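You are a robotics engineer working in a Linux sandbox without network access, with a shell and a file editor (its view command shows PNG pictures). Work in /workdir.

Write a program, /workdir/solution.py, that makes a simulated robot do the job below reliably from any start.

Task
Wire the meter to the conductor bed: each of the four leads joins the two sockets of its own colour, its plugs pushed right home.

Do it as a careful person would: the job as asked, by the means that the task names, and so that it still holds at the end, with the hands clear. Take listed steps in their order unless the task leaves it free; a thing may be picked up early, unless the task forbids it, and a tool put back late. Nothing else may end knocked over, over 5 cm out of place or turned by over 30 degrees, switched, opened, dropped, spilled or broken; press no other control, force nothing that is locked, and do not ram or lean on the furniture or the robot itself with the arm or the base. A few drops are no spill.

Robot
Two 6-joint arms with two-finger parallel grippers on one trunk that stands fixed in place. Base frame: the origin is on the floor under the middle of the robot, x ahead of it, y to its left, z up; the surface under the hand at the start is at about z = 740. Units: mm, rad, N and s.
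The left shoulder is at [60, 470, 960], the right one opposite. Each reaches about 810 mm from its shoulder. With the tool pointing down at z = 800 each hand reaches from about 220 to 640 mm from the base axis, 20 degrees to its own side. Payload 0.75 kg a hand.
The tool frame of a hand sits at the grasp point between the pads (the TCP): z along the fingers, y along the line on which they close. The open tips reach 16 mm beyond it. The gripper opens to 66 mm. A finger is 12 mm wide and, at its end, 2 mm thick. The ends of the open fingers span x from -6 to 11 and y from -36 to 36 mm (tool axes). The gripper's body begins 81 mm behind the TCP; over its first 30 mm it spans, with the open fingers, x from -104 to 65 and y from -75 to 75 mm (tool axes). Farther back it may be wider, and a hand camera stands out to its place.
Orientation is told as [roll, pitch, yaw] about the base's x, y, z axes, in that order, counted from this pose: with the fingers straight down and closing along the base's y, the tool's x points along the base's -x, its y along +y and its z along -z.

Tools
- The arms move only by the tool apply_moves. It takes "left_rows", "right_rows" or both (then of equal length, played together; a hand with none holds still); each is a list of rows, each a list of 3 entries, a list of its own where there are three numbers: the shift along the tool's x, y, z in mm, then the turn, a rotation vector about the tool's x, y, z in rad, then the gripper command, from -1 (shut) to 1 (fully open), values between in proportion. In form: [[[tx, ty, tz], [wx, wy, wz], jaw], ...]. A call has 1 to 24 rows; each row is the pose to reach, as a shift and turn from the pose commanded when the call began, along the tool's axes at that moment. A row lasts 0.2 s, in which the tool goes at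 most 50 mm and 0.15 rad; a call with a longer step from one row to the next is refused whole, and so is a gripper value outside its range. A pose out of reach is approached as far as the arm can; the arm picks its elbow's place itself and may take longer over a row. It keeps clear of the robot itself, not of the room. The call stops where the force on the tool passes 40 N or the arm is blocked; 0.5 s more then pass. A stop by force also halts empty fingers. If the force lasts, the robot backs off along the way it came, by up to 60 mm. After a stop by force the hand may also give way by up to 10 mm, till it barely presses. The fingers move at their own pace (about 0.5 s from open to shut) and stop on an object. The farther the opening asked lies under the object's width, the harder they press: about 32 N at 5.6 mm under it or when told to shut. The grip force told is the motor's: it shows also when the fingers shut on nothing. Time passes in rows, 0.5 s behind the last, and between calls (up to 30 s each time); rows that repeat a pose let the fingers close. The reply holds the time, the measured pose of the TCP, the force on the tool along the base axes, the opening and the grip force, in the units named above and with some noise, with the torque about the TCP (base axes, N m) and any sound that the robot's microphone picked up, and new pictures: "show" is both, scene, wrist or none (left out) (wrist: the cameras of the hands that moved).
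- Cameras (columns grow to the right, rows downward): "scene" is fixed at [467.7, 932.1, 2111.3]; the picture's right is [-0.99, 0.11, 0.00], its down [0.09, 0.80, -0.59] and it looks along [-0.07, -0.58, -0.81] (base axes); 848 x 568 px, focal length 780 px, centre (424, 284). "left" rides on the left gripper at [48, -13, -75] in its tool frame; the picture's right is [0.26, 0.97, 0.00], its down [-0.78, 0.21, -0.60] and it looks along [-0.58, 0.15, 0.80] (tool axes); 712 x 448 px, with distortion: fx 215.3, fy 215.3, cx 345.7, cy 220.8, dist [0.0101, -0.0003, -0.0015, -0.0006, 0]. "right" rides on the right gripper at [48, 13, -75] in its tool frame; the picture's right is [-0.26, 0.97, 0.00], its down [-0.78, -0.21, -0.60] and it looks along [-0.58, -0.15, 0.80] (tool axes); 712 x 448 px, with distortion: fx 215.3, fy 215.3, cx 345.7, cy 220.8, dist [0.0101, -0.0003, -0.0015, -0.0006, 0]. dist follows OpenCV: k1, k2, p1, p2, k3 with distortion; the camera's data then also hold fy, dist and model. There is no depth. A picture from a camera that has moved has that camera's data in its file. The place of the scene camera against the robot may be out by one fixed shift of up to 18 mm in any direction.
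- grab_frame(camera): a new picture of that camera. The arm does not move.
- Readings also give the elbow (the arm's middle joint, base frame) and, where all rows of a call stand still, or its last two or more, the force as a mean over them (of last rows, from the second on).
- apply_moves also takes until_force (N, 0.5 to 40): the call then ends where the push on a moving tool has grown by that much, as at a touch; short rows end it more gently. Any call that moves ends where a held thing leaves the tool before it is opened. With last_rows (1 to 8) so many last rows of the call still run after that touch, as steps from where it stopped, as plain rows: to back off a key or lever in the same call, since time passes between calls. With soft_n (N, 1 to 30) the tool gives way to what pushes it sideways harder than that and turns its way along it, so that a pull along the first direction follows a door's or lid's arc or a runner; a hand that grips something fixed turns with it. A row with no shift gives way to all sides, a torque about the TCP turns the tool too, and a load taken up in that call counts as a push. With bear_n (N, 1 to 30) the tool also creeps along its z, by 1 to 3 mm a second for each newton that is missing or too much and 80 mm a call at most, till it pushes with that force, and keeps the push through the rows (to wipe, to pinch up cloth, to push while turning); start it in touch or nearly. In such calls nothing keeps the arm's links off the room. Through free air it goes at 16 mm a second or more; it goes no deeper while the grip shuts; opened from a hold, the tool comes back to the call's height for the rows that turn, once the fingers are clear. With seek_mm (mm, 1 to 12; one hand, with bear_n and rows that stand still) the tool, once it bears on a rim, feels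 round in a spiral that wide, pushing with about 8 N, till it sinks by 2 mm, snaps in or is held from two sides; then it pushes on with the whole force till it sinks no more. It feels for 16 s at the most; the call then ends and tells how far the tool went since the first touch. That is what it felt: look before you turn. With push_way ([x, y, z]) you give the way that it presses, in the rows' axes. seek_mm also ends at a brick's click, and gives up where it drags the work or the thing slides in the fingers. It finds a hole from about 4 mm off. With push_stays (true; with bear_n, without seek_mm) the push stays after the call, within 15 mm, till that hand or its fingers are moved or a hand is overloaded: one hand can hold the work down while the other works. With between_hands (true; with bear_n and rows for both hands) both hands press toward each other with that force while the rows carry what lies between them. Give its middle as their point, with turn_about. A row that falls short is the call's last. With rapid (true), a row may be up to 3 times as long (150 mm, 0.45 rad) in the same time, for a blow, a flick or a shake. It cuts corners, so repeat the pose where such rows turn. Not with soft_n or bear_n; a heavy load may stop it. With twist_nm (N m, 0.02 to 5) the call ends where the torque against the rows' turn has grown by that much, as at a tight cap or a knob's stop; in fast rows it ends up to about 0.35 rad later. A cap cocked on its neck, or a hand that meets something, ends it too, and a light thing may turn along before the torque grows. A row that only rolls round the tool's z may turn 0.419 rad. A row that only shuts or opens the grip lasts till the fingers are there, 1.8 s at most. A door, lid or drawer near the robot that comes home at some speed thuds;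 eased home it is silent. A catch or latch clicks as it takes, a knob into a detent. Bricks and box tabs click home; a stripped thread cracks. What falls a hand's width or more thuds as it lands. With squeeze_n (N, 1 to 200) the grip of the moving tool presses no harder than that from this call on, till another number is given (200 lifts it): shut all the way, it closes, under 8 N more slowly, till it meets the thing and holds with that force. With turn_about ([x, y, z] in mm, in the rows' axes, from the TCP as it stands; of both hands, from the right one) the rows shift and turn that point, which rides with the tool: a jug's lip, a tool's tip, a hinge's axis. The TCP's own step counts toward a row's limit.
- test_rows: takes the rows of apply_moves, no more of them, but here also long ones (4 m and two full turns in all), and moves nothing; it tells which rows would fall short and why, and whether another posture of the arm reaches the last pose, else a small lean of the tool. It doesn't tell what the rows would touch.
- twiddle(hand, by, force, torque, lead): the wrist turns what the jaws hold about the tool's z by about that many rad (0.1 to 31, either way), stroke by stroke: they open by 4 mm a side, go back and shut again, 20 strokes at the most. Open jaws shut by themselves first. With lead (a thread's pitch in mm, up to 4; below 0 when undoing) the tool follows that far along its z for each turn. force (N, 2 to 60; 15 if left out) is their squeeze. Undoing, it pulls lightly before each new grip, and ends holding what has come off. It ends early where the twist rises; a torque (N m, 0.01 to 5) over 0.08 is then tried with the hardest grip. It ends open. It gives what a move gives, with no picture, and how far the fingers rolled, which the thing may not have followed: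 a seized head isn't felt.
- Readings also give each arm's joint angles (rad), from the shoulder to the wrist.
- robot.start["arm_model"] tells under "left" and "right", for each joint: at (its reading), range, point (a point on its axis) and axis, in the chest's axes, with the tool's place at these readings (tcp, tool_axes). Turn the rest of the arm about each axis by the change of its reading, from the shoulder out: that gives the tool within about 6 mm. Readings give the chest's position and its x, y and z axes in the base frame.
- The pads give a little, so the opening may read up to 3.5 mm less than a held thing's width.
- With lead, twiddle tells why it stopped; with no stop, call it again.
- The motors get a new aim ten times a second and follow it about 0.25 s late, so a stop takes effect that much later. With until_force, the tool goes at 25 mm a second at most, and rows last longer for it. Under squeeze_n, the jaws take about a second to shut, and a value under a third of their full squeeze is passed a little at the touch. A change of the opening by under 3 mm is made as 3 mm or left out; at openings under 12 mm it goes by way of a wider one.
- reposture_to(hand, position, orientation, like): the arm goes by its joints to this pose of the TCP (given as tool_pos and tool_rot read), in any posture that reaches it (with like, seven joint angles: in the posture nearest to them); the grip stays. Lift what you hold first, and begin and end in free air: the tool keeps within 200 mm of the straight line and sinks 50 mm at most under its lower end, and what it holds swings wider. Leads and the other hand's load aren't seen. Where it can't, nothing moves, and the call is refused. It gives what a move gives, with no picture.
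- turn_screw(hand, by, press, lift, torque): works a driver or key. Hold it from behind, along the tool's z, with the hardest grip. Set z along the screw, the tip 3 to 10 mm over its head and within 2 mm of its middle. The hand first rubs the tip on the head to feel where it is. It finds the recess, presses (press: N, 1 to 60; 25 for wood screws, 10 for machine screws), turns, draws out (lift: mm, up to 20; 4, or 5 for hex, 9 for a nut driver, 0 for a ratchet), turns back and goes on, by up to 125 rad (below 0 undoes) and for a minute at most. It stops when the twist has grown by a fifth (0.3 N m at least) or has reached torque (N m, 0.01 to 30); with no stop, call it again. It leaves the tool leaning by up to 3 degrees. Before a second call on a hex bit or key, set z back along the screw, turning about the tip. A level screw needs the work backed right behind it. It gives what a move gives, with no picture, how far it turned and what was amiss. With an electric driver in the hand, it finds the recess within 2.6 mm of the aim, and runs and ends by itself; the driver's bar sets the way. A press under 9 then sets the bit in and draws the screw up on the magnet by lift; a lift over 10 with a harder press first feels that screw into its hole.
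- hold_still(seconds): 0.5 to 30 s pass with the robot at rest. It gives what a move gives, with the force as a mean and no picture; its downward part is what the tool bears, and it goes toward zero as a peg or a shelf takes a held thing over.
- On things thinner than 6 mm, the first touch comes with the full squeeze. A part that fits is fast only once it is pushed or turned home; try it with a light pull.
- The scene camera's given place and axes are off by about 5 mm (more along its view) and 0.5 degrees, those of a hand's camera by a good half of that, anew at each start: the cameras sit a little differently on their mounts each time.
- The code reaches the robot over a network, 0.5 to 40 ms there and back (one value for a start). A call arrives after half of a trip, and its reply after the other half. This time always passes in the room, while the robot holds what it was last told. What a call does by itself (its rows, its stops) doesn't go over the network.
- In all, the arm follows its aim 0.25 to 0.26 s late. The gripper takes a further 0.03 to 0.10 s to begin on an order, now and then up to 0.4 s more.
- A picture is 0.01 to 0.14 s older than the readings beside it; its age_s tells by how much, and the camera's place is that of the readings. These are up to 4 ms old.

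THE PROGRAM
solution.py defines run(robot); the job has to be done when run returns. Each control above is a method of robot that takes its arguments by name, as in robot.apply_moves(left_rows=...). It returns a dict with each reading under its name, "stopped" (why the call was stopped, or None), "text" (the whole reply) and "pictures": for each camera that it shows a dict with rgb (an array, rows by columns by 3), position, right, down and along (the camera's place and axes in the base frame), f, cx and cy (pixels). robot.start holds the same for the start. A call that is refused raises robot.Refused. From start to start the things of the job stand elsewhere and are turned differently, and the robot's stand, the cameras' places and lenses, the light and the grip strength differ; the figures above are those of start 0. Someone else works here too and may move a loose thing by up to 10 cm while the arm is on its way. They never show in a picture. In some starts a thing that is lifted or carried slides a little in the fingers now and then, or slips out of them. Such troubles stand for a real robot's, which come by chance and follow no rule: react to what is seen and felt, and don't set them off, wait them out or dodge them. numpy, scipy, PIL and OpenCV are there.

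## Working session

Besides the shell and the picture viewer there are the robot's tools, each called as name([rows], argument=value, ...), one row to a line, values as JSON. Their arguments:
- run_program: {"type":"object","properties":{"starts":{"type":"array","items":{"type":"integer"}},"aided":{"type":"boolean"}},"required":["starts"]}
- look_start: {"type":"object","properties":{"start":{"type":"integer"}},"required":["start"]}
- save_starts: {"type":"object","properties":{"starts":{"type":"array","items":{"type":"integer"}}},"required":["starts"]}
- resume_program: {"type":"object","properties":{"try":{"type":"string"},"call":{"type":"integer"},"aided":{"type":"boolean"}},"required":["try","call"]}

Start 0 reads:
time: 0.0
left_tool_pos: [317.9, 154.9, 1032.8]
left_tool_rot: [0.01, 0.009, -0.003]
left_force: [0.4, 0.2, 0.0]
left_ft_torque: [0.01, 0.04, 0.02]
left_width: 66.0
left_grasp_force: 0.0
left_joint angles: [0.885, 0.173, 0.0, 1.442, 0.002, 1.541, 0.881]
left_elbow: [129.8, 385.1, 1245.0]
right_tool_pos: [330.8, -120.5, 998.4]
right_tool_rot: [-0.012, 0.011, 0.004]
right_force: [-0.2, -0.1, 0.2]
right_ft_torque: [0.02, 0.02, 0.0]
right_width: 66.0
right_grasp_force: 0.1
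right_joint angles: [0.911, 0.305, 0.0, 1.365, 0.002, 1.487, 0.906]
right_elbow: [149.9, -354.1, 1228.0]
chest position: [0.2, 0.1, 960.1]
chest axes: [[1.0, -0.0004, 0.0], [0.0004, 1.0, 0.0], [0.0, 0.0, 1.0]]
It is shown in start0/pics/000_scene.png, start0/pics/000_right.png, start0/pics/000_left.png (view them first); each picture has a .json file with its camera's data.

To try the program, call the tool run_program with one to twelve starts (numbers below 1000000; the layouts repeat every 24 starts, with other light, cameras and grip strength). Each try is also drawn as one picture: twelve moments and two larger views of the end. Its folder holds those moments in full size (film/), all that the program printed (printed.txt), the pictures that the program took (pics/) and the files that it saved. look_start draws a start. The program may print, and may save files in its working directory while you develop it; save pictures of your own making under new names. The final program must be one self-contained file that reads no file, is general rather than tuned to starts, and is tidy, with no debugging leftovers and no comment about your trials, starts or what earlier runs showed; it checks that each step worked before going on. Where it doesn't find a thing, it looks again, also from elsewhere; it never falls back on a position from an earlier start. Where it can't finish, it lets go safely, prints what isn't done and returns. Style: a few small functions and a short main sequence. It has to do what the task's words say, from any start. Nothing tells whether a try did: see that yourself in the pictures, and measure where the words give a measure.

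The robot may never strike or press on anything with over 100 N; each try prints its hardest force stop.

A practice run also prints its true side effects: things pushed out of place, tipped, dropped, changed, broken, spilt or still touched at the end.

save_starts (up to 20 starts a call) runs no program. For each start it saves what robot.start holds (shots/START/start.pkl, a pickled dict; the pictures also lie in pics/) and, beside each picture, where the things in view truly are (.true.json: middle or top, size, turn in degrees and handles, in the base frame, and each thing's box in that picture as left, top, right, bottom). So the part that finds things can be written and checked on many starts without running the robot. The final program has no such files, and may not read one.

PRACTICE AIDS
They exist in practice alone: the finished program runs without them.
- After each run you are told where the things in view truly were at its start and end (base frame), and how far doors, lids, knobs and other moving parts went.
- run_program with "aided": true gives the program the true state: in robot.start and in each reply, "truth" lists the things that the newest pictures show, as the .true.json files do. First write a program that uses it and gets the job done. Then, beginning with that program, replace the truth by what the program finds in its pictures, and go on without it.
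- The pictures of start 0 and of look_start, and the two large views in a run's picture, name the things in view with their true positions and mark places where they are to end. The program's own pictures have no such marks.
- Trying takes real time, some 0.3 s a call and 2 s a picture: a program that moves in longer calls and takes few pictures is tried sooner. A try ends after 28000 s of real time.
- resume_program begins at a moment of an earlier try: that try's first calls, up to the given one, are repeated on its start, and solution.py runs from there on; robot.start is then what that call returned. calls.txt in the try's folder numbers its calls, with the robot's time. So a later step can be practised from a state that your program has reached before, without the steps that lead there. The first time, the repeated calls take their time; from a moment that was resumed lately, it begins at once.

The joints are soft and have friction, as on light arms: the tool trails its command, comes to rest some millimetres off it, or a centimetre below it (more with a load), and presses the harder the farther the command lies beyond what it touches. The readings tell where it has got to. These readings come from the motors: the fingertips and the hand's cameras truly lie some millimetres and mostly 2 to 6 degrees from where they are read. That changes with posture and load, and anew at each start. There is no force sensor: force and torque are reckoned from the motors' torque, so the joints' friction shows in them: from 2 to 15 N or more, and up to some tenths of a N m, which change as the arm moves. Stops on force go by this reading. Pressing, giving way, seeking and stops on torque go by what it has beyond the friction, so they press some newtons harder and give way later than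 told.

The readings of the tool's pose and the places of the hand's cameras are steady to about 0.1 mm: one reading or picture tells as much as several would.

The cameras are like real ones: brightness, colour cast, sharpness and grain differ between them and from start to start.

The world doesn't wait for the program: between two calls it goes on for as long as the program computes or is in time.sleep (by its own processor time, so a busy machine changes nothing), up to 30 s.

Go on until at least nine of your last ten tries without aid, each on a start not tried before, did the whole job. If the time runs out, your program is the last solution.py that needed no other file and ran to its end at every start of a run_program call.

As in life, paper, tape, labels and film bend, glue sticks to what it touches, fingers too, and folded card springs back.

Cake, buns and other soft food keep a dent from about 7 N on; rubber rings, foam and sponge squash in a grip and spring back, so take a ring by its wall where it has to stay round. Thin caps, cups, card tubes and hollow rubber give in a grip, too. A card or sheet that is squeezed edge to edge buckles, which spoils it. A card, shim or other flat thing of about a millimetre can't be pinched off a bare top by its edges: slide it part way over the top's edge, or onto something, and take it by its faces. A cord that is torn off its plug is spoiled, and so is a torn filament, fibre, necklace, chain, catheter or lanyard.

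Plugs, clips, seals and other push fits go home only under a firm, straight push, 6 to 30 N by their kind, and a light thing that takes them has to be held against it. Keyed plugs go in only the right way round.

```bash
cd /workdir; ls -laR . | head -50; cat start0/pics/*.json; nproc; free -g; python3 -c "import numpy, scipy, cv2, PIL; print(numpy.__version__, scipy.__version__, cv2.__version__, PIL.__version__)"; python3 --version
```

```text
.:
total 16
drwxr-xr-x  4 agent agent 4096 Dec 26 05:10 .
drwxr-xr-x 22 root  root  4096 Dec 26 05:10 ..
drwxr-xr-x  2 agent agent 4096 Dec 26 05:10 pics
drwxr-xr-x  3 agent agent 4096 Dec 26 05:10 start0

./pics:
total 8
drwxr-xr-x 2 agent agent 4096 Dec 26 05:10 .
drwxr-xr-x 4 agent agent 4096 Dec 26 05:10 ..

./start0:
total 12
drwxr-xr-x 3 agent agent 4096 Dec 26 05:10 .
drwxr-xr-x 4 agent agent 4096 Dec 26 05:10 ..
drwxr-xr-x 2 agent agent 4096 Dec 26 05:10 pics

./start0/pics:
total 1544
drwxr-xr-x 2 agent agent   4096 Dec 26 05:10 .
drwxr-xr-x 3 agent agent   4096 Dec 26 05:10 ..
-rw-r--r-- 1 agent agent    275 Jan  1  1970 000_left.json
-rw-r--r-- 1 agent agent 446979 Jan  1  1970 000_left.png
-rw-r--r-- 1 agent agent    279 Jan  1  1970 000_right.json
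-rw-r--r-- 1 agent agent 348161 Jan  1  1970 000_right.png
-rw-r--r-- 1 agent agent    196 Jan  1  1970 000_scene.json
-rw-r--r-- 1 agent agent 755122 Jan  1  1970 000_scene.png
{"position": [270.6, 141.1, 1108.2], "right": [-0.2523, 0.9675, 0.0118], "down": [0.7818, 0.1966, 0.5918], "along": [0.5703, 0.1586, -0.806], "f": 215.3, "cx": 345.7, "cy": 220.8, "fy": 215.3, "dist": [0.0101, -0.0003, -0.0015, -0.0006, 0], "model": "radial", "age_s": 0.029}{"position": [283.5, -107.2, 1072.2], "right": [0.2529, 0.9673, -0.0137], "down": [0.7824, -0.1962, 0.5911], "along": [0.5692, -0.1603, -0.8065], "f": 215.3, "cx": 345.7, "cy": 220.8, "fy": 215.3, "dist": [0.0101, -0.0003, -0.0015, -0.0006, 0], "model": "radial", "age_s": 0.037}{"position": [467.7, 932.1, 2111.3], "right": [-0.9936, 0.1132, 0.0], "down": [0.0917, 0.8047, -0.5866], "along": [-0.0664, -0.5828, -0.8099], "f": 780.3, "cx": 424.0, "cy": 284.0, "age_s": 0.032}2
               total        used        free      shared  buff/cache   available
Mem:               3           0           3           0           0           3
Swap:              0           0           0
2.3.5 1.16.1 4.12.0 12.3.0
Python 3.13.15
```

View /workdir/start0/pics/000_scene.png

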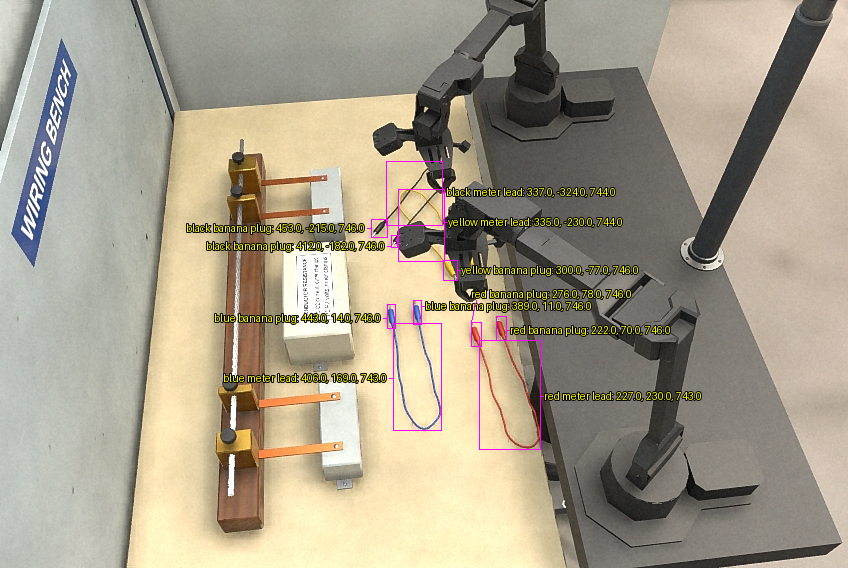

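View /workdir/start0/pics/000_right.png

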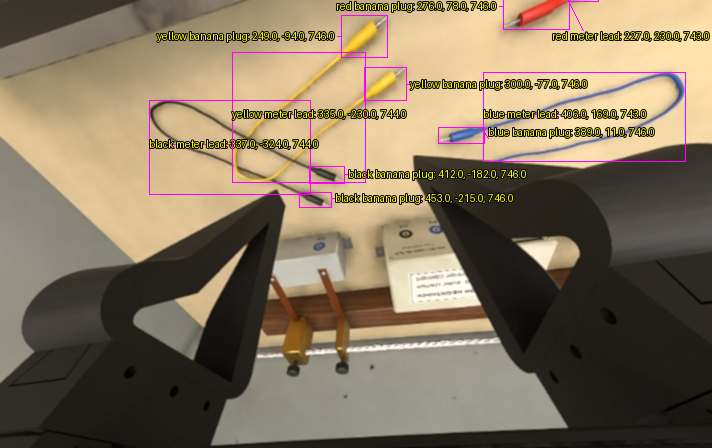

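View /workdir/start0/pics/000_left.png

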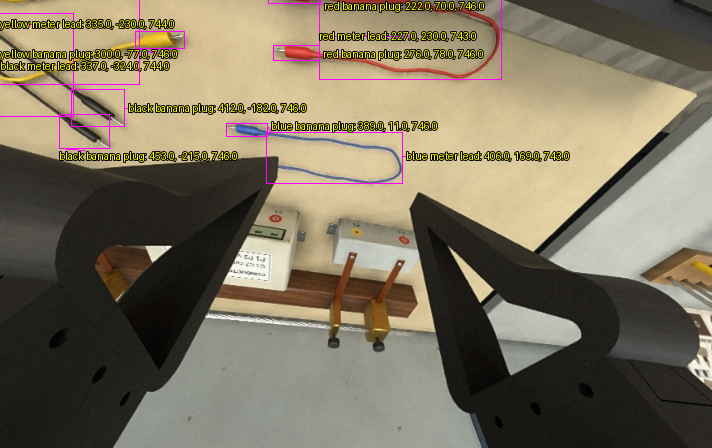

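save_starts(starts=[0,1,2,3,4,5,6,7,8,9,10,11,12,13,14,15,16,17,18,19])

```text
shots/0: start.pkl, pics/000_scene.true.json, pics/000_right.true.json, pics/000_left.true.json
shots/1: start.pkl, pics/000_scene.true.json, pics/000_right.true.json, pics/000_left.true.json
shots/2: start.pkl, pics/000_scene.true.json, pics/000_right.true.json, pics/000_left.true.json
shots/3: start.pkl, pics/000_scene.true.json, pics/000_right.true.json, pics/000_left.true.json
shots/4: start.pkl, pics/000_scene.true.json, pics/000_right.true.json, pics/000_left.true.json
shots/5: start.pkl, pics/000_scene.true.json, pics/000_right.true.json, pics/000_left.true.json
shots/6: start.pkl, pics/000_scene.true.json, pics/000_right.true.json, pics/000_left.true.json
shots/7: start.pkl, pics/000_scene.true.json, pics/000_right.true.json, pics/000_left.true.json
shots/8: start.pkl, pics/000_scene.true.json, pics/000_right.true.json, pics/000_left.true.json
shots/9: start.pkl, pics/000_scene.true.json, pics/000_right.true.json, pics/000_left.true.json
shots/10: start.pkl, pics/000_scene.true.json, pics/000_right.true.json, pics/000_left.true.json
shots/11: start.pkl, pics/000_scene.true.json, pics/000_right.true.json, pics/000_left.true.json
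shots/12: start.pkl, pics/000_scene.true.json, pics/000_right.true.json, pics/000_left.true.json
shots/13: start.pkl, pics/000_scene.true.json, pics/000_right.true.json, pics/000_left.true.json
shots/14: start.pkl, pics/000_scene.true.json, pics/000_right.true.json, pics/000_left.true.json
shots/15: start.pkl, pics/000_scene.true.json, pics/000_right.true.json, pics/000_left.true.json
shots/16: start.pkl, pics/000_scene.true.json, pics/000_right.true.json, pics/000_left.true.json
shots/17: start.pkl, pics/000_scene.true.json, pics/000_right.true.json, pics/000_left.true.json
shots/18: start.pkl, pics/000_scene.true.json, pics/000_right.true.json, pics/000_left.true.json
shots/19: start.pkl, pics/000_scene.true.json, pics/000_right.true.json, pics/000_left.true.json
```

look_start(start=1)

```text
time: 0.0
left_tool_pos: [314.2, 161.4, 1032.0]
left_tool_rot: [0.014, 0.01, -0.004]
left_force: [-0.1, 1.3, 0.4]
left_ft_torque: [-0.02, -0.03, 0.02]
left_width: 65.9
left_grasp_force: 0.1
left_joint angles: [0.881, 0.15, 0.0, 1.475, 0.0, 1.534, 0.878]
left_elbow: [126.1, 390.2, 1248.0]
right_tool_pos: [339.9, -92.5, 1027.3]
right_tool_rot: [-0.012, 0.011, 0.005]
right_force: [0.8, 0.0, 0.2]
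right_ft_torque: [-0.01, 0.0, 0.01]
right_width: 65.9
right_grasp_force: 0.0
right_joint angles: [0.932, 0.408, 0.0, 1.11, 0.002, 1.639, 0.927]
right_elbow: [163.9, -329.9, 1212.1]
chest position: [0.0, -0.0, 960.1]
chest axes: [[1.0, 0.0, 0.0], [0.0, 1.0, 0.0], [0.0, 0.0, 1.0]]
pictures: runs/002_start1/pics/000_scene.png, runs/002_start1/pics/000_right.png, runs/002_start1/pics/000_left.png
```

save_starts(starts=[20,21,22,23])

```text
shots/20: start.pkl, pics/000_scene.true.json, pics/000_right.true.json, pics/000_left.true.json
shots/21: start.pkl, pics/000_scene.true.json, pics/000_right.true.json, pics/000_left.true.json
shots/22: start.pkl, pics/000_scene.true.json, pics/000_right.true.json, pics/000_left.true.json
shots/23: start.pkl, pics/000_scene.true.json, pics/000_right.true.json, pics/000_left.true.json
```

```bash
cd /workdir; ls shots/0 shots/0/pics; cat shots/0/pics/000_scene.true.json; echo; cat shots/0/pics/000_left.true.json; echo; python3 -c "
import pickle
s=pickle.load(open('shots/0/start.pkl','rb'))
for k,v in s.items():
    if k=='pictures':
        for c,p in v.items(): print(c,{a:(b if a!='rgb' else b.shape) for a,b in p.items()})
    else: print(k,':',v)
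"
```

```text
shots/0:
pics
start.pkl

shots/0/pics:
000_left.json
000_left.png
000_left.true.json
000_right.json
000_right.png
000_right.true.json
000_scene.json
000_scene.png
000_scene.true.json
{"time_s": 0.0, "things": [{"name": "blue meter lead", "centre": [406.0, 169.0, 743.0], "corners": [[387.0, 45.0, 746.0], [441.0, 48.0, 746.0], [414.0, 277.0, 742.0], [377.0, 265.0, 742.0]], "top_z": 746.0, "box": [393, 323, 441, 430]}, {"name": "blue banana plug", "centre": [389.0, 11.0, 746.0], "size": [13.0, 13.0, 48.0], "yaw": 97.0, "tilt": 90, "foot_top_z": [740.0, 753.0], "box": [413, 300, 421, 324]}, {"name": "blue banana plug", "centre": [443.0, 14.0, 746.0], "size": [13.0, 13.0, 48.0], "yaw": 143.0, "tilt": 90, "foot_top_z": [740.0, 753.0], "box": [387, 304, 395, 328]}, {"name": "red meter lead", "centre": [227.0, 230.0, 743.0], "corners": [[218.0, 104.0, 746.0], [271.0, 111.0, 746.0], [234.0, 333.0, 742.0], [195.0, 331.0, 742.0]], "top_z": 746.0, "box": [479, 340, 540, 449]}, {"name": "red banana plug", "centre": [222.0, 70.0, 746.0], "size": [13.0, 13.0, 48.0], "yaw": 69.0, "tilt": 90, "foot_top_z": [740.0, 753.0], "box": [496, 316, 506, 340]}, {"name": "red banana plug", "centre": [276.0, 78.0, 746.0], "size": [13.0, 13.0, 48.0], "yaw": 88.0, "tilt": 90, "foot_top_z": [740.0, 753.0], "box": [471, 322, 481, 346]}, {"name": "black meter lead", "centre": [337.0, -324.0, 744.0], "corners": [[286.0, -419.0, 742.0], [432.0, -242.0, 746.0], [392.0, -210.0, 747.0], [261.0, -394.0, 742.0]], "top_z": 747.0, "box": [386, 161, 442, 225]}, {"name": "black banana plug", "centre": [412.0, -182.0, 746.0], "size": [13.0, 13.0, 48.0], "yaw": 54.0, "tilt": 89, "foot_top_z": [740.0, 753.0], "box": [391, 235, 397, 247]}, {"name": "black banana plug", "centre": [453.0, -215.0, 746.0], "size":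 [13.0, 13.0, 48.0], "yaw": -171.0, "tilt": 90, "foot_top_z": [740.0, 753.0], "box": [371, 219, 387, 237]}, {"name": "yellow meter lead", "centre": [335.0, -230.0, 744.0], "corners": [[360.0, -329.0, 745.0], [393.0, -311.0, 747.0], [313.0, -108.0, 746.0], [262.0, -126.0, 746.0]], "top_z": 747.0, "box": [398, 189, 444, 261]}, {"name": "yellow banana plug", "centre": [249.0, -94.0, 746.0], "size": [13.0, 13.0, 48.0], "yaw": -153.0, "tilt": 90, "foot_top_z": [740.0, 753.0]}, {"name": "yellow banana plug", "centre": [300.0, -77.0, 746.0], "size": [13.0, 13.0, 48.0], "yaw": -158.0, "tilt": 90, "foot_top_z": [740.0, 753.0], "box": [443, 260, 457, 280]}]}
{"time_s": 0.0, "things": [{"name": "blue meter lead", "centre": [406.0, 169.0, 743.0], "corners": [[387.0, 45.0, 746.0], [441.0, 48.0, 746.0], [414.0, 277.0, 742.0], [377.0, 265.0, 742.0]], "top_z": 746.0, "box": [266, 132, 402, 183]}, {"name": "blue banana plug", "centre": [389.0, 11.0, 746.0], "size": [13.0, 13.0, 48.0], "yaw": 97.0, "tilt": 90, "foot_top_z": [740.0, 753.0], "box": [226, 123, 267, 136]}, {"name": "blue banana plug", "centre": [443.0, 14.0, 746.0], "size": [13.0, 13.0, 48.0], "yaw": 143.0, "tilt": 90, "foot_top_z": [740.0, 753.0]}, {"name": "red meter lead", "centre": [227.0, 230.0, 743.0], "corners": [[218.0, 104.0, 746.0], [271.0, 111.0, 746.0], [234.0, 333.0, 742.0], [195.0, 331.0, 742.0]], "top_z": 746.0, "box": [319, -7, 501, 79]}, {"name": "red banana plug", "centre": [222.0, 70.0, 746.0], "size": [13.0, 13.0, 48.0], "yaw": 69.0, "tilt": 90, "foot_top_z": [740.0, 753.0], "box": [268, -10, 320, 3]}, {"name": "red banana plug", "centre": [276.0, 78.0, 746.0], "size": [13.0, 13.0, 48.0], "yaw": 88.0, "tilt": 90, "foot_top_z": [740.0, 753.0], "box": [273, 45, 319, 60]}, {"name": "black meter lead", "centre":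 [337.0, -324.0, 744.0], "corners": [[286.0, -419.0, 742.0], [432.0, -242.0, 746.0], [392.0, -210.0, 747.0], [261.0, -394.0, 742.0]], "top_z": 747.0, "box": [-28, 13, 73, 116]}, {"name": "black banana plug", "centre": [412.0, -182.0, 746.0], "size": [13.0, 13.0, 48.0], "yaw": 54.0, "tilt": 89, "foot_top_z": [740.0, 753.0], "box": [71, 89, 124, 126]}, {"name": "black banana plug", "centre": [453.0, -215.0, 746.0], "size": [13.0, 13.0, 48.0], "yaw": -171.0, "tilt": 90, "foot_top_z": [740.0, 753.0], "box": [59, 114, 109, 148]}, {"name": "yellow meter lead", "centre": [335.0, -230.0, 744.0], "corners": [[360.0, -329.0, 745.0], [393.0, -311.0, 747.0], [313.0, -108.0, 746.0], [262.0, -126.0, 746.0]], "top_z": 747.0, "box": [-29, -17, 139, 84]}, {"name": "yellow banana plug", "centre": [249.0, -94.0, 746.0], "size": [13.0, 13.0, 48.0], "yaw": -153.0, "tilt": 90, "foot_top_z": [740.0, 753.0]}, {"name": "yellow banana plug", "centre": [300.0, -77.0, 746.0], "size": [13.0, 13.0, 48.0], "yaw": -158.0, "tilt": 90, "foot_top_z": [740.0, 753.0], "box": [135, 31, 184, 48]}]}
stopped : None
text : time: 0.0
left_tool_pos: [317.9, 154.9, 1032.8]
left_tool_rot: [0.01, 0.009, -0.003]
left_force: [0.4, 0.2, 0.0]
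left_ft_torque: [0.01, 0.04, 0.02]
left_width: 66.0
left_grasp_force: 0.0
left_joint angles: [0.885, 0.173, 0.0, 1.442, 0.002, 1.541, 0.881]
left_elbow: [129.8, 385.1, 1245.0]
right_tool_pos: [330.8, -120.5, 998.4]
right_tool_rot: [-0.012, 0.011, 0.004]
right_force: [-0.2, -0.1, 0.2]
right_ft_torque: [0.02, 0.02, 0.0]
right_width: 66.0
right_grasp_force: 0.1
right_joint angles: [0.911, 0.305, 0.0, 1.365, 0.002, 1.487, 0.906]
right_elbow: [149.9, -354.1, 1228.0]
chest position: [0.2, 0.1, 960.1]
chest axes: [[1.0, -0.0004, 0.0], [0.0004, 1.0, 0.0], [0.0, 0.0, 1.0]]
time : 0.0
left_tool_pos : [317.9, 154.9, 1032.8]
left_tool_rot : [0.01, 0.009, -0.003]
left_force : [0.4, 0.2, 0.0]
left_ft_torque : [0.01, 0.04, 0.02]
left_width : 66.0
left_grasp_force : 0.0
left_joint angles : [0.885, 0.173, 0.0, 1.442, 0.002, 1.541, 0.881]
left_elbow : [129.8, 385.1, 1245.0]
right_tool_pos : [330.8, -120.5, 998.4]
right_tool_rot : [-0.012, 0.011, 0.004]
right_force : [-0.2, -0.1, 0.2]
right_ft_torque : [0.02, 0.02, 0.0]
right_width : 66.0
right_grasp_force : 0.1
right_joint angles : [0.911, 0.305, 0.0, 1.365, 0.002, 1.487, 0.906]
right_elbow : [149.9, -354.1, 1228.0]
chest position : [0.2, 0.1, 960.1]
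chest axes : [[1.0, -0.0004, 0.0], [0.0004, 1.0, 0.0], [0.0, 0.0, 1.0]]
scene {'position': array([ 467.7,  932.1, 2111.3]), 'right': array([-0.9936,  0.1132,  0.    ]), 'down': array([ 0.0917,  0.8047, -0.5866]), 'along': array([-0.0664, -0.5828, -0.8099]), 'f': 780.3, 'cx': 424.0, 'cy': 284.0, 'age_s': 0.032, 'rgb': (568, 848, 3)}
right {'position': array([ 283.5, -107.2, 1072.2]), 'right': array([ 0.2529,  0.9673, -0.0137]), 'down': array([ 0.7824, -0.1962,  0.5911]), 'along': array([ 0.5692, -0.1603, -0.8065]), 'f': 215.3, 'cx': 345.7, 'cy': 220.8, 'fy': 215.3, 'dist': array([ 0.0101, -0.0003, -0.0015, -0.0006,  0.    ]), 'model': 'radial', 'age_s': 0.037, 'rgb': (448, 712, 3)}
left {'position': array([ 270.6,  141.1, 1108.2]), 'right': array([-0.2523,  0.9675,  0.0118]), 'down': array([0.7818, 0.1966, 0.5918]), 'along': array([ 0.5703,  0.1586, -0.806 ]), 'f': 215.3, 'cx': 345.7, 'cy': 220.8, 'fy': 215.3, 'dist': array([ 0.0101, -0.0003, -0.0015, -0.0006,  0.    ]), 'model': 'radial', 'age_s': 0.029, 'rgb': (448, 712, 3)}
arm_model : {'left': {'at': [0.88453, 0.17191, 0.0, 1.44182, 0.00122, 1.54182, 0.88069], 'range': [[-3.05433, 3.05433], [-1.81514, 1.22173], [0.0, 0.0], [0.03491, 3.10669], [-3.05433, 3.05433], [-1.8326, 2.19911], [-3.05433, 3.05433]], 'point': [[60.0, 470.0, -48.0], [60.0, 470.0, 0.0], [60.0, 470.0, 0.0], [129.7, 384.9, 285.4], [256.3, 230.3, 276.8], [319.6, 153.0, 272.5], [318.6, 154.1, 167.8]], 'axis': [[0.0, 0.0, -1.0], [0.7737, 0.6336, 0.0], [0.0, 0.0, 0.0], [0.7737, 0.6336, 0.0], [-0.633, 0.7729, 0.0429], [0.7736, 0.6336, -0.0012], [0.0097, -0.01, 0.9999]], 'slides': [False, False, False, False, False, False, False], 'tcp': [317.7, 155.0, 72.8], 'tool_axes': [[-1.0, 0.0031, 0.009], [0.0032, 0.9999, 0.01], [-0.0089, 0.01, -0.9999]]}, 'right': {'at':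 [0.91089, 0.30526, 0.0, 1.36555, 0.00175, 1.48702, 0.9067], 'range': [[-3.05433, 3.05433], [-1.81514, 1.22173], [0.0, 0.0], [0.03491, 3.10669], [-3.05433, 3.05433], [-1.8326, 2.19911], [-3.05433, 3.05433]], 'point': [[60.0, -470.0, -48.1], [60.0, -470.0, 0.0], [60.0, -470.0, 0.0], [150.1, -353.9, 268.2], [272.1, -196.6, 248.3], [333.1, -118.0, 238.3], [331.9, -119.3, 133.5]], 'axis': [[0.0, 0.0, 1.0], [-0.7901, 0.613, 0.0], [0.0, 0.0, 0.0], [-0.7901, 0.613, 0.0], [0.6099, 0.7861, -0.0999], [-0.79, 0.6131, 0.0018], [-0.0113, -0.0117, -0.9999]], 'slides': [False, False, False, False, False, False, False], 'tcp': [330.9, -120.4, 38.5], 'tool_axes': [[-0.9999, -0.0033, 0.0106], [-0.0034, 0.9999, -0.0117], [-0.0105, -0.0117, -0.9999]]}}
```

View /workdir/runs/002_start1/pics/000_scene.png

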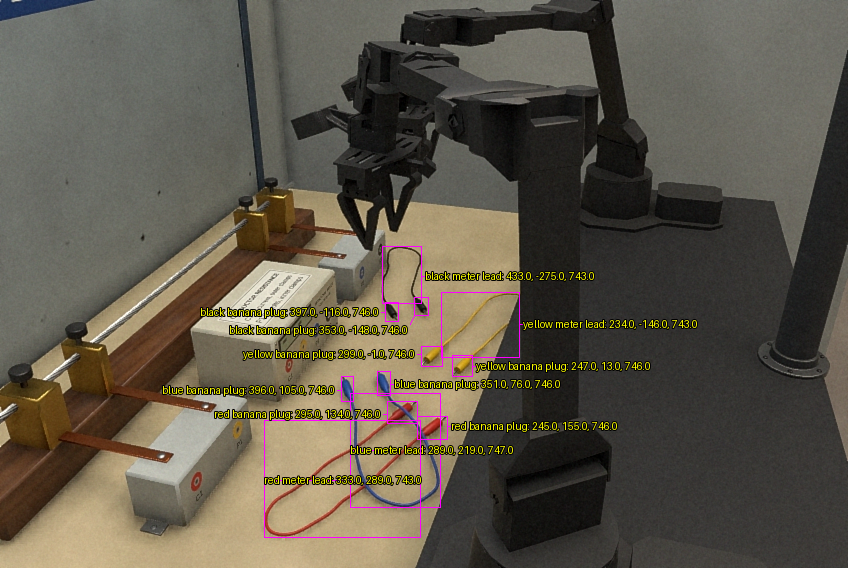

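```bash
cd /workdir; mkdir -p dev view; cat > dev/mont.py <<'E'
import pickle, numpy as np, cv2
S=[pickle.load(open(f'shots/{i}/start.pkl','rb')) for i in range(24)]
for cam,(w,h) in (('scene',(636,426)),('left',(636,400)),('right',(636,400))):
  for k in range(0,24,12):
    ims=[]
    for i in range(k,k+12):
        im=cv2.resize(S[i]['pictures'][cam]['rgb'],(w,h),interpolation=cv2.INTER_AREA).copy()
        cv2.putText(im,str(i),(5,25),0,0.9,(255,0,255),2)
        ims.append(im)
    m=np.vstack([np.hstack(ims[r*3:r*3+3]) for r in range(4)])
    cv2.imwrite(f'view/m_{cam}_{k}.png',m[...,::-1])
for i,s in enumerate(S):
    p=s['pictures']
    print(i,p['scene']['position'],p['scene']['f'],p['scene']['rgb'].shape,'|',p['left']['f'],p['left']['rgb'].shape,p['right']['f'],s['left_tool_pos'],s['chest position'],s['arm_model']['left']['point'][1])
E
python3 dev/mont.py
```

```text
0 [ 467.7  932.1 2111.3] 780.3 (568, 848, 3) | 215.3 (448, 712, 3) 215.3 [317.9, 154.9, 1032.8] [0.2, 0.1, 960.1] [60.0, 470.0, 0.0]
1 [  20.   988.  1420.1] 780.3 (568, 848, 3) | 215.3 (448, 712, 3) 215.3 [314.2, 161.4, 1032.0] [0.0, -0.0, 960.1] [60.0, 470.0, 0.0]
2 [ 346.6 1291.8 2178.1] 780.3 (568, 848, 3) | 215.3 (448, 712, 3) 215.3 [368.3, 196.0, 999.1] [-0.0, 0.0, 960.1] [60.0, 470.0, 0.0]
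3 [ 310.4 1137.  1471.4] 780.3 (568, 848, 3) | 215.3 (448, 712, 3) 215.3 [267.5, 109.1, 1071.2] [0.0, 0.2, 960.0] [60.0, 470.0, 0.0]
4 [ 396.9 1060.2 1747.7] 780.3 (568, 848, 3) | 215.3 (448, 712, 3) 215.3 [271.4, 99.7, 1076.4] [-0.1, -0.2, 960.0] [60.0, 470.0, 0.0]
5 [ 533.4 1249.3 1436.6] 780.3 (568, 848, 3) | 215.3 (448, 712, 3) 215.3 [332.9, 115.9, 998.7] [-0.0, 0.0, 960.0] [60.0, 470.0, 0.0]
6 [ 524.   826.8 2276. ] 780.3 (568, 848, 3) | 215.3 (448, 712, 3) 215.3 [327.0, 132.7, 999.0] [0.1, -0.0, 960.0] [60.0, 470.0, 0.0]
7 [ 517.3 1350.2 2229.2] 780.3 (568, 848, 3) | 215.3 (448, 712, 3) 215.3 [331.6, 119.7, 998.1] [-0.1, 0.0, 960.0] [60.0, 470.0, 0.0]
8 [ 187.9 1336.6 1907.2] 780.3 (568, 848, 3) | 215.3 (448, 712, 3) 215.3 [334.2, 114.3, 1025.8] [-0.0, 0.1, 960.0] [60.0, 470.0, 0.0]
9 [ 493.5 1262.2 1439.5] 780.3 (568, 848, 3) | 215.3 (448, 712, 3) 215.3 [332.0, 118.3, 998.5] [0.0, -0.2, 960.0] [60.0, 470.0, 0.0]
10 [ 280.8 1024.9 1725.5] 780.3 (568, 848, 3) | 215.3 (448, 712, 3) 215.3 [262.7, 120.9, 1073.8] [-0.1, 0.0, 959.9] [60.0, 470.0, 0.0]
11 [ 447.3 1166.3 1540. ] 780.3 (568, 848, 3) | 215.3 (448, 712, 3) 215.3 [343.5, 78.1, 997.9] [0.2, 0.1, 959.9] [60.0, 470.0, 0.0]
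12 [ 263.8 1132.9 1345. ] 780.3 (568, 848, 3) | 215.3 (448, 712, 3) 215.3 [316.0, 158.5, 1052.0] [0.0, -0.1, 960.0] [60.0, 470.0, 0.0]
13 [ 290.6 1213.5 2229.8] 780.3 (568, 848, 3) | 215.3 (448, 712, 3) 215.3 [267.6, 109.1, 1072.4] [-0.0, -0.1, 960.0] [60.0, 470.0, 0.0]
14 [ 453.9 3183.7 1710.8] 780.3 (568, 848, 3) | 215.3 (448, 712, 3) 215.3 [331.5, 120.5, 1032.7] [0.0, 0.1, 959.8] [60.0, 470.0, 0.0]
15 [ 327.2 2547.9 1640.4] 780.3 (568, 848, 3) | 215.3 (448, 712, 3) 215.3 [378.7, 174.2, 999.4] [-0.0, 0.1, 960.1] [60.0, 470.0, 0.0]
16 [ 549.9 2043.1 1802.2] 780.3 (568, 848, 3) | 215.3 (448, 712, 3) 215.3 [321.8, 145.9, 1019.5] [0.1, 0.0, 960.0] [60.0, 470.0, 0.0]
17 [ 498.2 2075.6 1620.5] 780.3 (568, 848, 3) | 215.3 (448, 712, 3) 215.3 [322.9, 142.4, 1050.7] [0.1, 0.0, 960.2] [60.0, 470.0, 0.0]
18 [ 476.2  822.1 2243.2] 780.3 (568, 848, 3) | 215.3 (448, 712, 3) 215.3 [315.3, 159.6, 1082.3] [0.2, 0.1, 959.9] [60.0, 470.0, 0.0]
19 [ 431.7 1221.7 1759.2] 780.3 (568, 848, 3) | 215.3 (448, 712, 3) 215.3 [323.3, 265.2, 1108.5] [-0.1, 0.2, 960.0] [60.0, 470.0, 0.0]
20 [ 563.2  921.1 2203.7] 780.3 (568, 848, 3) | 215.3 (448, 712, 3) 215.3 [333.1, 116.2, 998.6] [-0.0, 0.1, 960.1] [60.0, 470.0, 0.0]
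21 [ 511.8 1923.4 2081.2] 780.3 (568, 848, 3) | 215.3 (448, 712, 3) 215.3 [331.6, 121.1, 1033.6] [0.0, 0.0, 959.9] [60.0, 470.0, 0.0]
22 [ 483.1  894.  2116.6] 780.3 (568, 848, 3) | 215.3 (448, 712, 3) 215.3 [340.3, 91.8, 1043.9] [-0.2, 0.1, 960.0] [60.0, 470.0, 0.0]
23 [ 205.9 1088.8 1324.7] 780.3 (568, 848, 3) | 215.3 (448, 712, 3) 215.3 [272.1, 98.2, 1057.1] [0.1, 0.1, 959.9] [60.0, 470.0, 0.0]
```

View /workdir/view/m_scene_0.png

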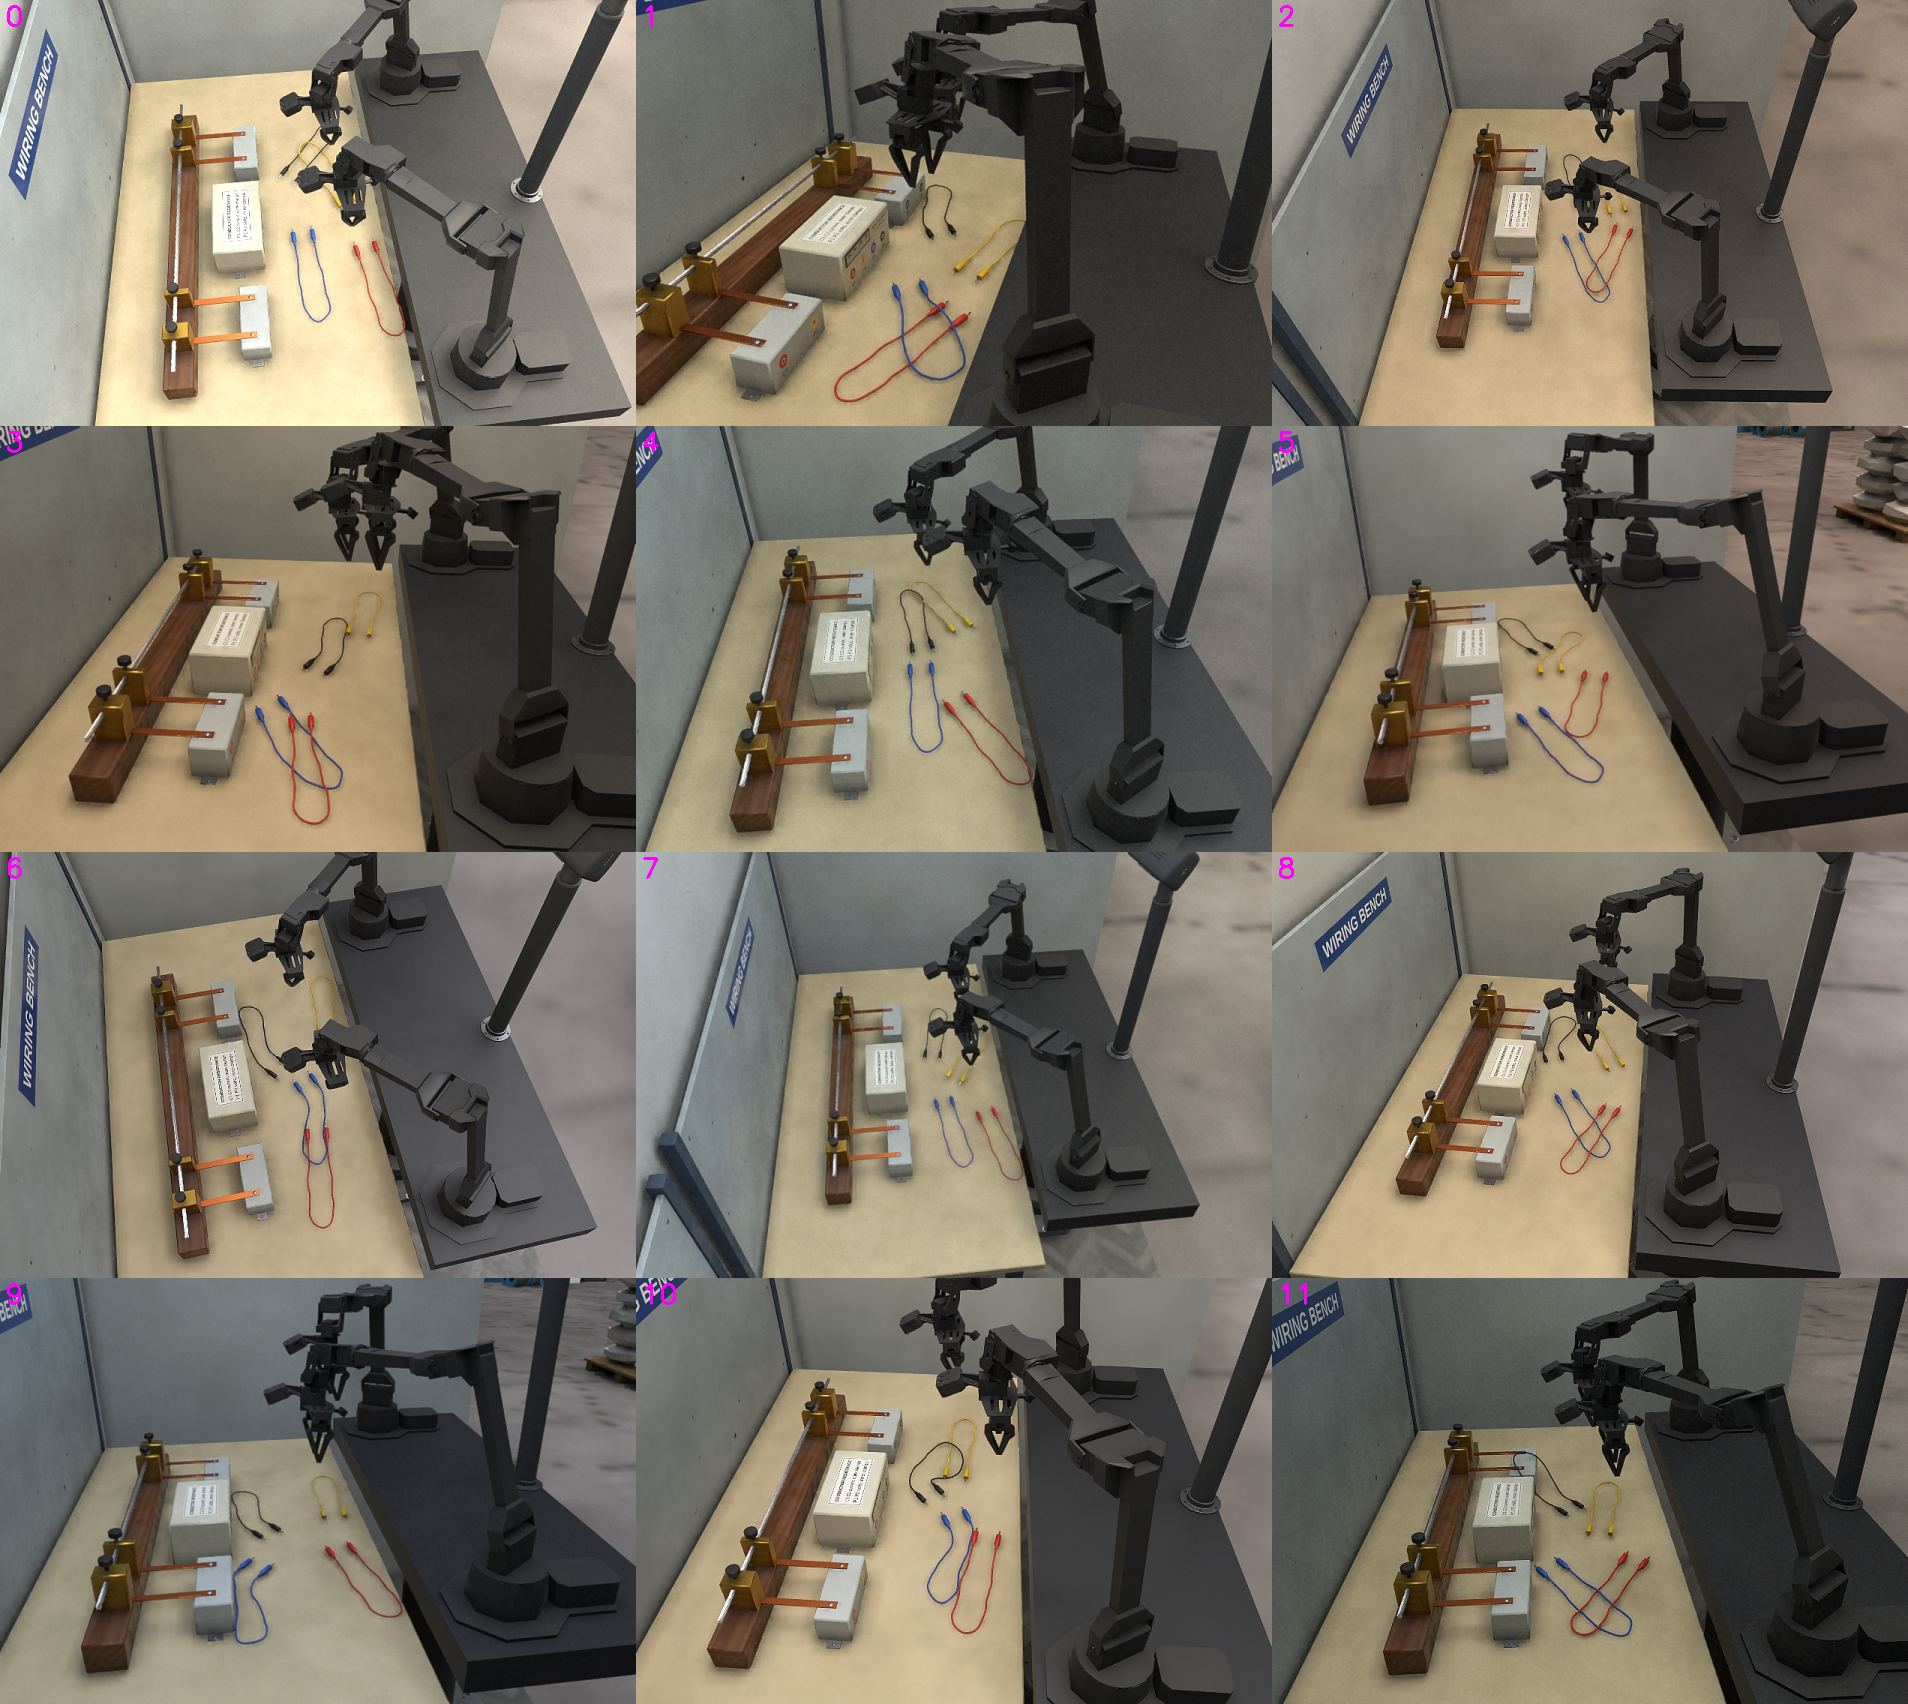

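View /workdir/view/m_scene_12.png

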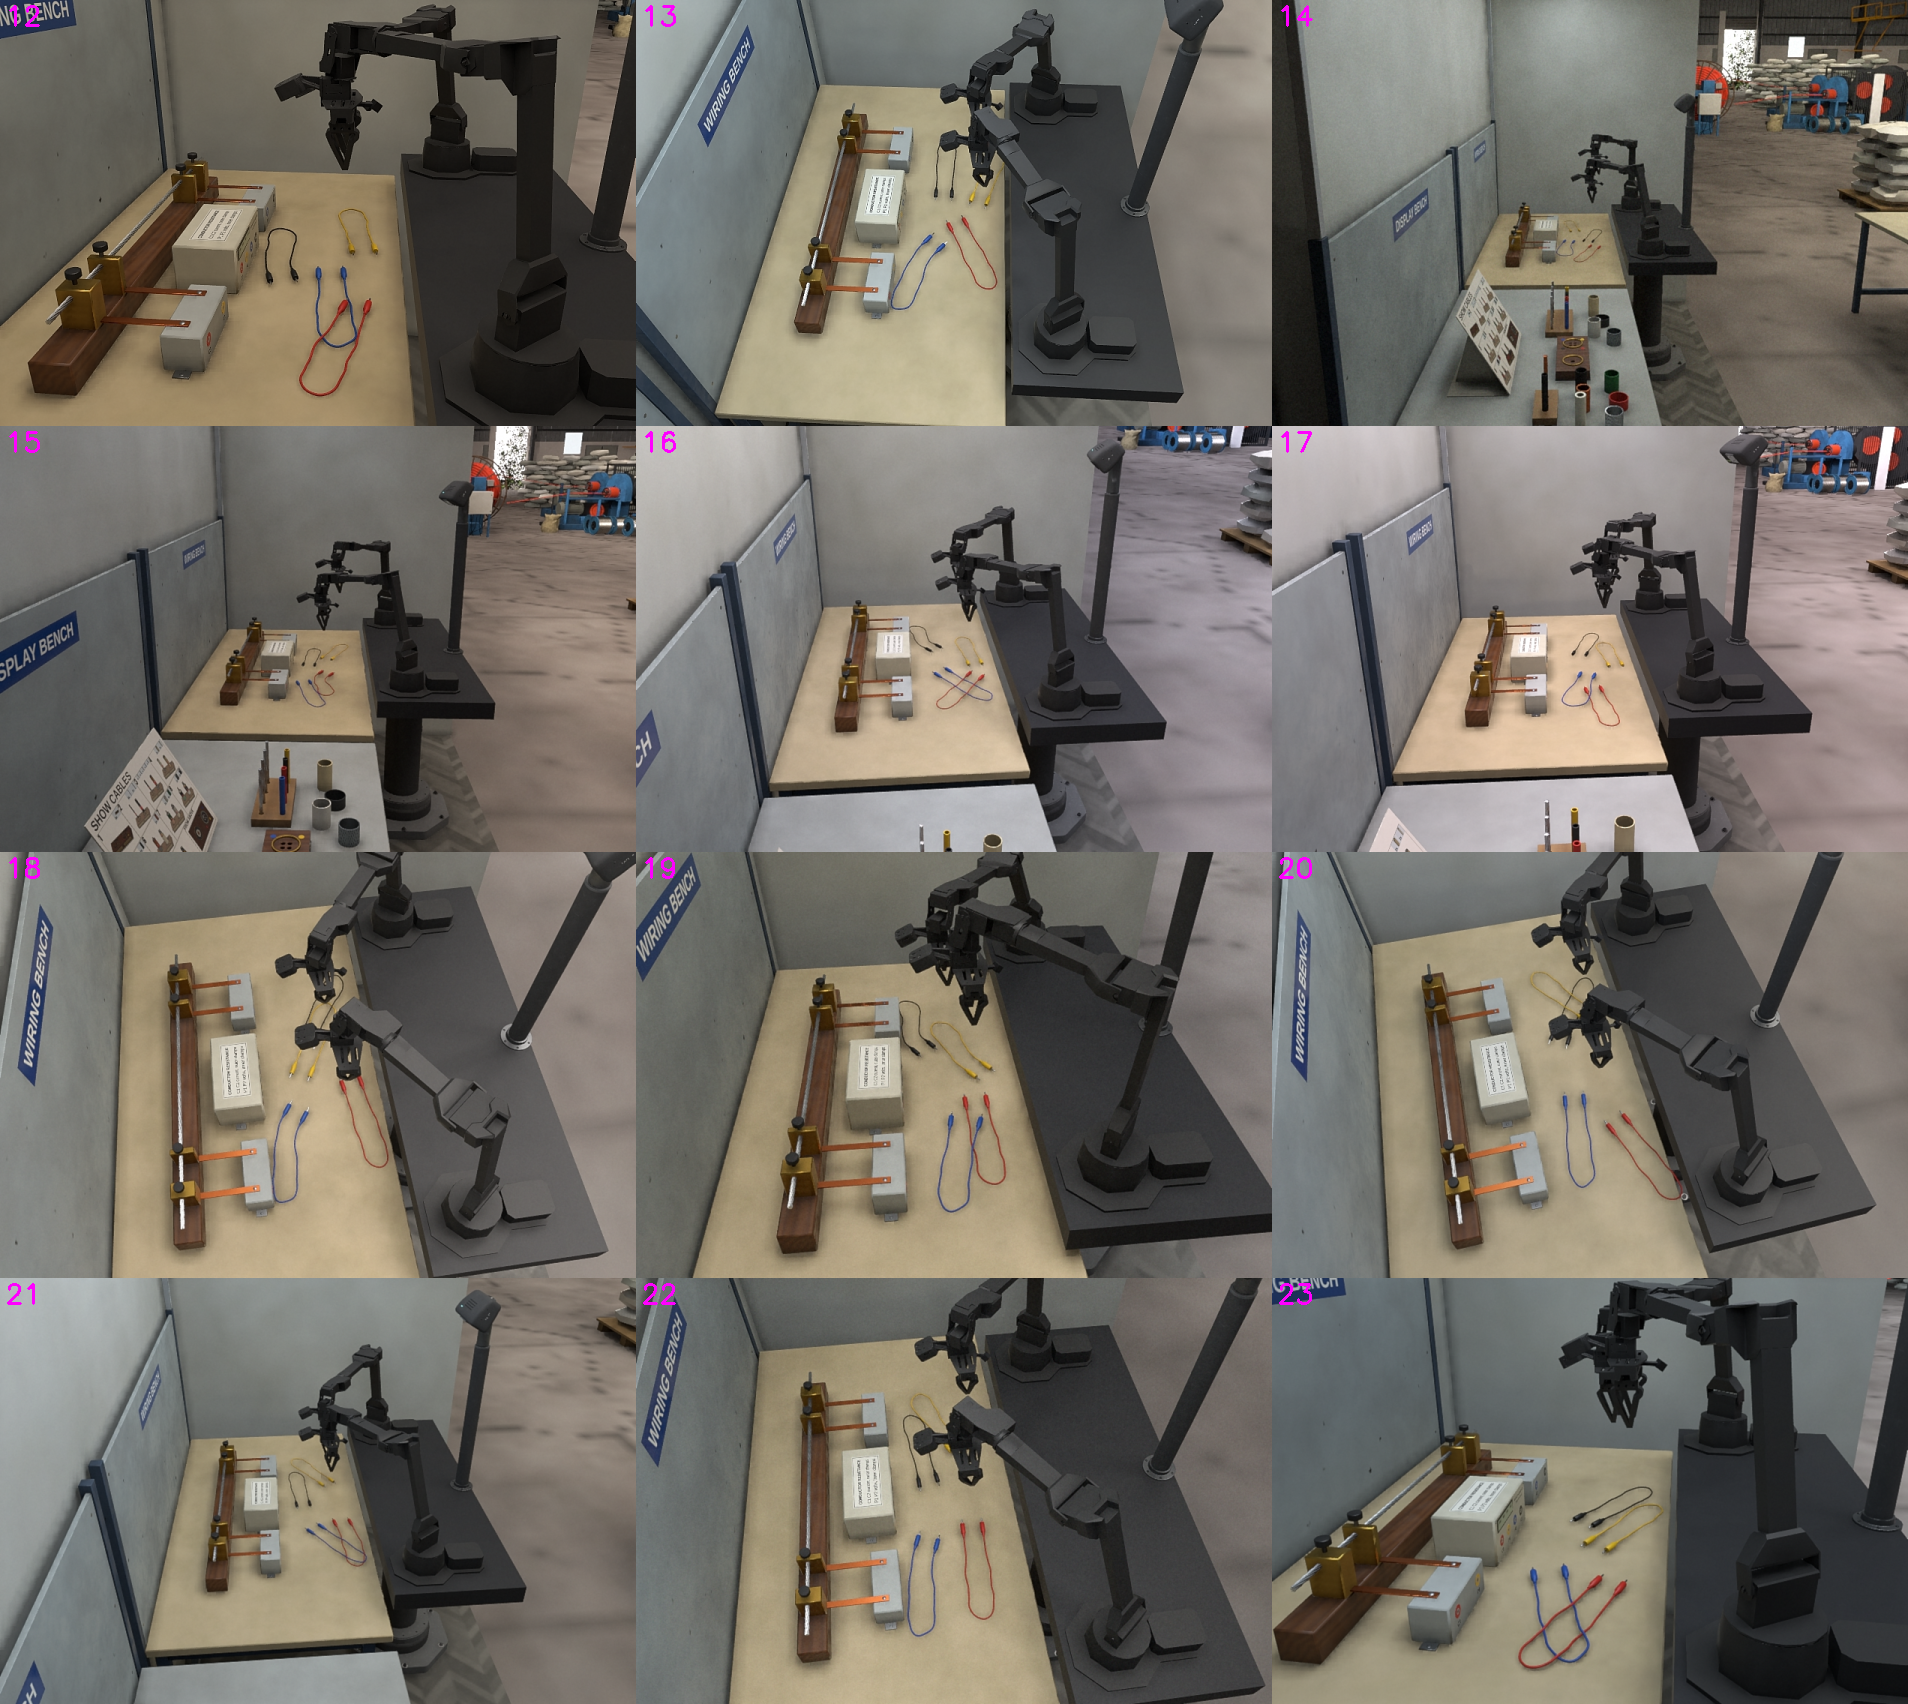

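```bash
cd /workdir; cat > dev/base.py <<'E'
import numpy as np, cv2, pickle, time
from scipy.spatial.transform import Rotation as Rot
R0=np.diag([-1.,1,-1])
def rpy(r): return Rot.from_euler('xyz',r).as_matrix()@R0
class Arm:
    def __init__(s,robot,side):
        s.robot=robot;s.side=side;s.r=robot.start;s.jaw=1.0
    @property
    def p(s): return np.array(s.r[s.side+'_tool_pos'],float)
    @property
    def R(s): return rpy(s.r[s.side+'_tool_rot'])
    def rows(s,p,R,step=30,rstep=0.12,hold=0,jaw=None):
        if jaw is not None: s.jaw=jaw
        d=s.R.T@(np.array(p,float)-s.p); w=Rot.from_matrix(s.R.T@R).as_rotvec()
        n=int(max(1,np.ceil(np.linalg.norm(d)/step),np.ceil(np.linalg.norm(w)/rstep)))
        rows=[[list(map(float,d*k/n)),list(map(float,w*k/n)),s.jaw] for k in range(1,n+1)]
        return rows+[rows[-1]]*hold
    def call(s,rows,**kw):
        s.r=s.robot.apply_moves(**{s.side+'_rows':rows},**kw)
        return s.r
    def go(s,p,R,step=30,rstep=0.12,hold=0,jaw=None,**kw):
        r=s.call(s.rows(p,R,step,rstep,hold,jaw),**kw)
        e=Rot.from_matrix(s.R@R.T).as_rotvec()
        print(s.side,'go',np.round(p,1),'err',np.round(s.p-p,1),np.round(np.degrees(e),1),'F',r[s.side+'_force'],'w',r[s.side+'_width'],'t',r['time'],r['stopped'],r[s.side+'_joint angles'])
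        return r
E
cat dev/base.py > solution.py; cat >> solution.py <<'E'
def run(robot):
    L=Arm(robot,'left');Rr=Arm(robot,'right')
    log=[]
    print(robot.start.get('truth'))
    Rr.go([330,-350,1000],rpy([0,0,0]))
    for p,r in [([330,100,930],[0,0,0]),([380,60,860],[0,0,0]),([400,60,830],[0,-0.5,0]),([440,60,800],[0,-0.5,0]),([440,60,800],[0,0,0]),([440,260,800],[0,0,0]),([440,260,800],[0,-0.5,0]),([389,11,820],[0,0,-1.5]),([389,11,780],[0,0,-1.5]),([389,-150,850],[0,0,0]),([440,-200,800],[0,0,0]),([440,-200,800],[0,-0.5,0])]:
        r=L.go(p,rpy(r),show='wrist')
        log.append(r)
    print(r['text'])
    print(r.get('truth'))
    pickle.dump(log,open('log.pkl','wb'))
E
```

```text
(no output)
```

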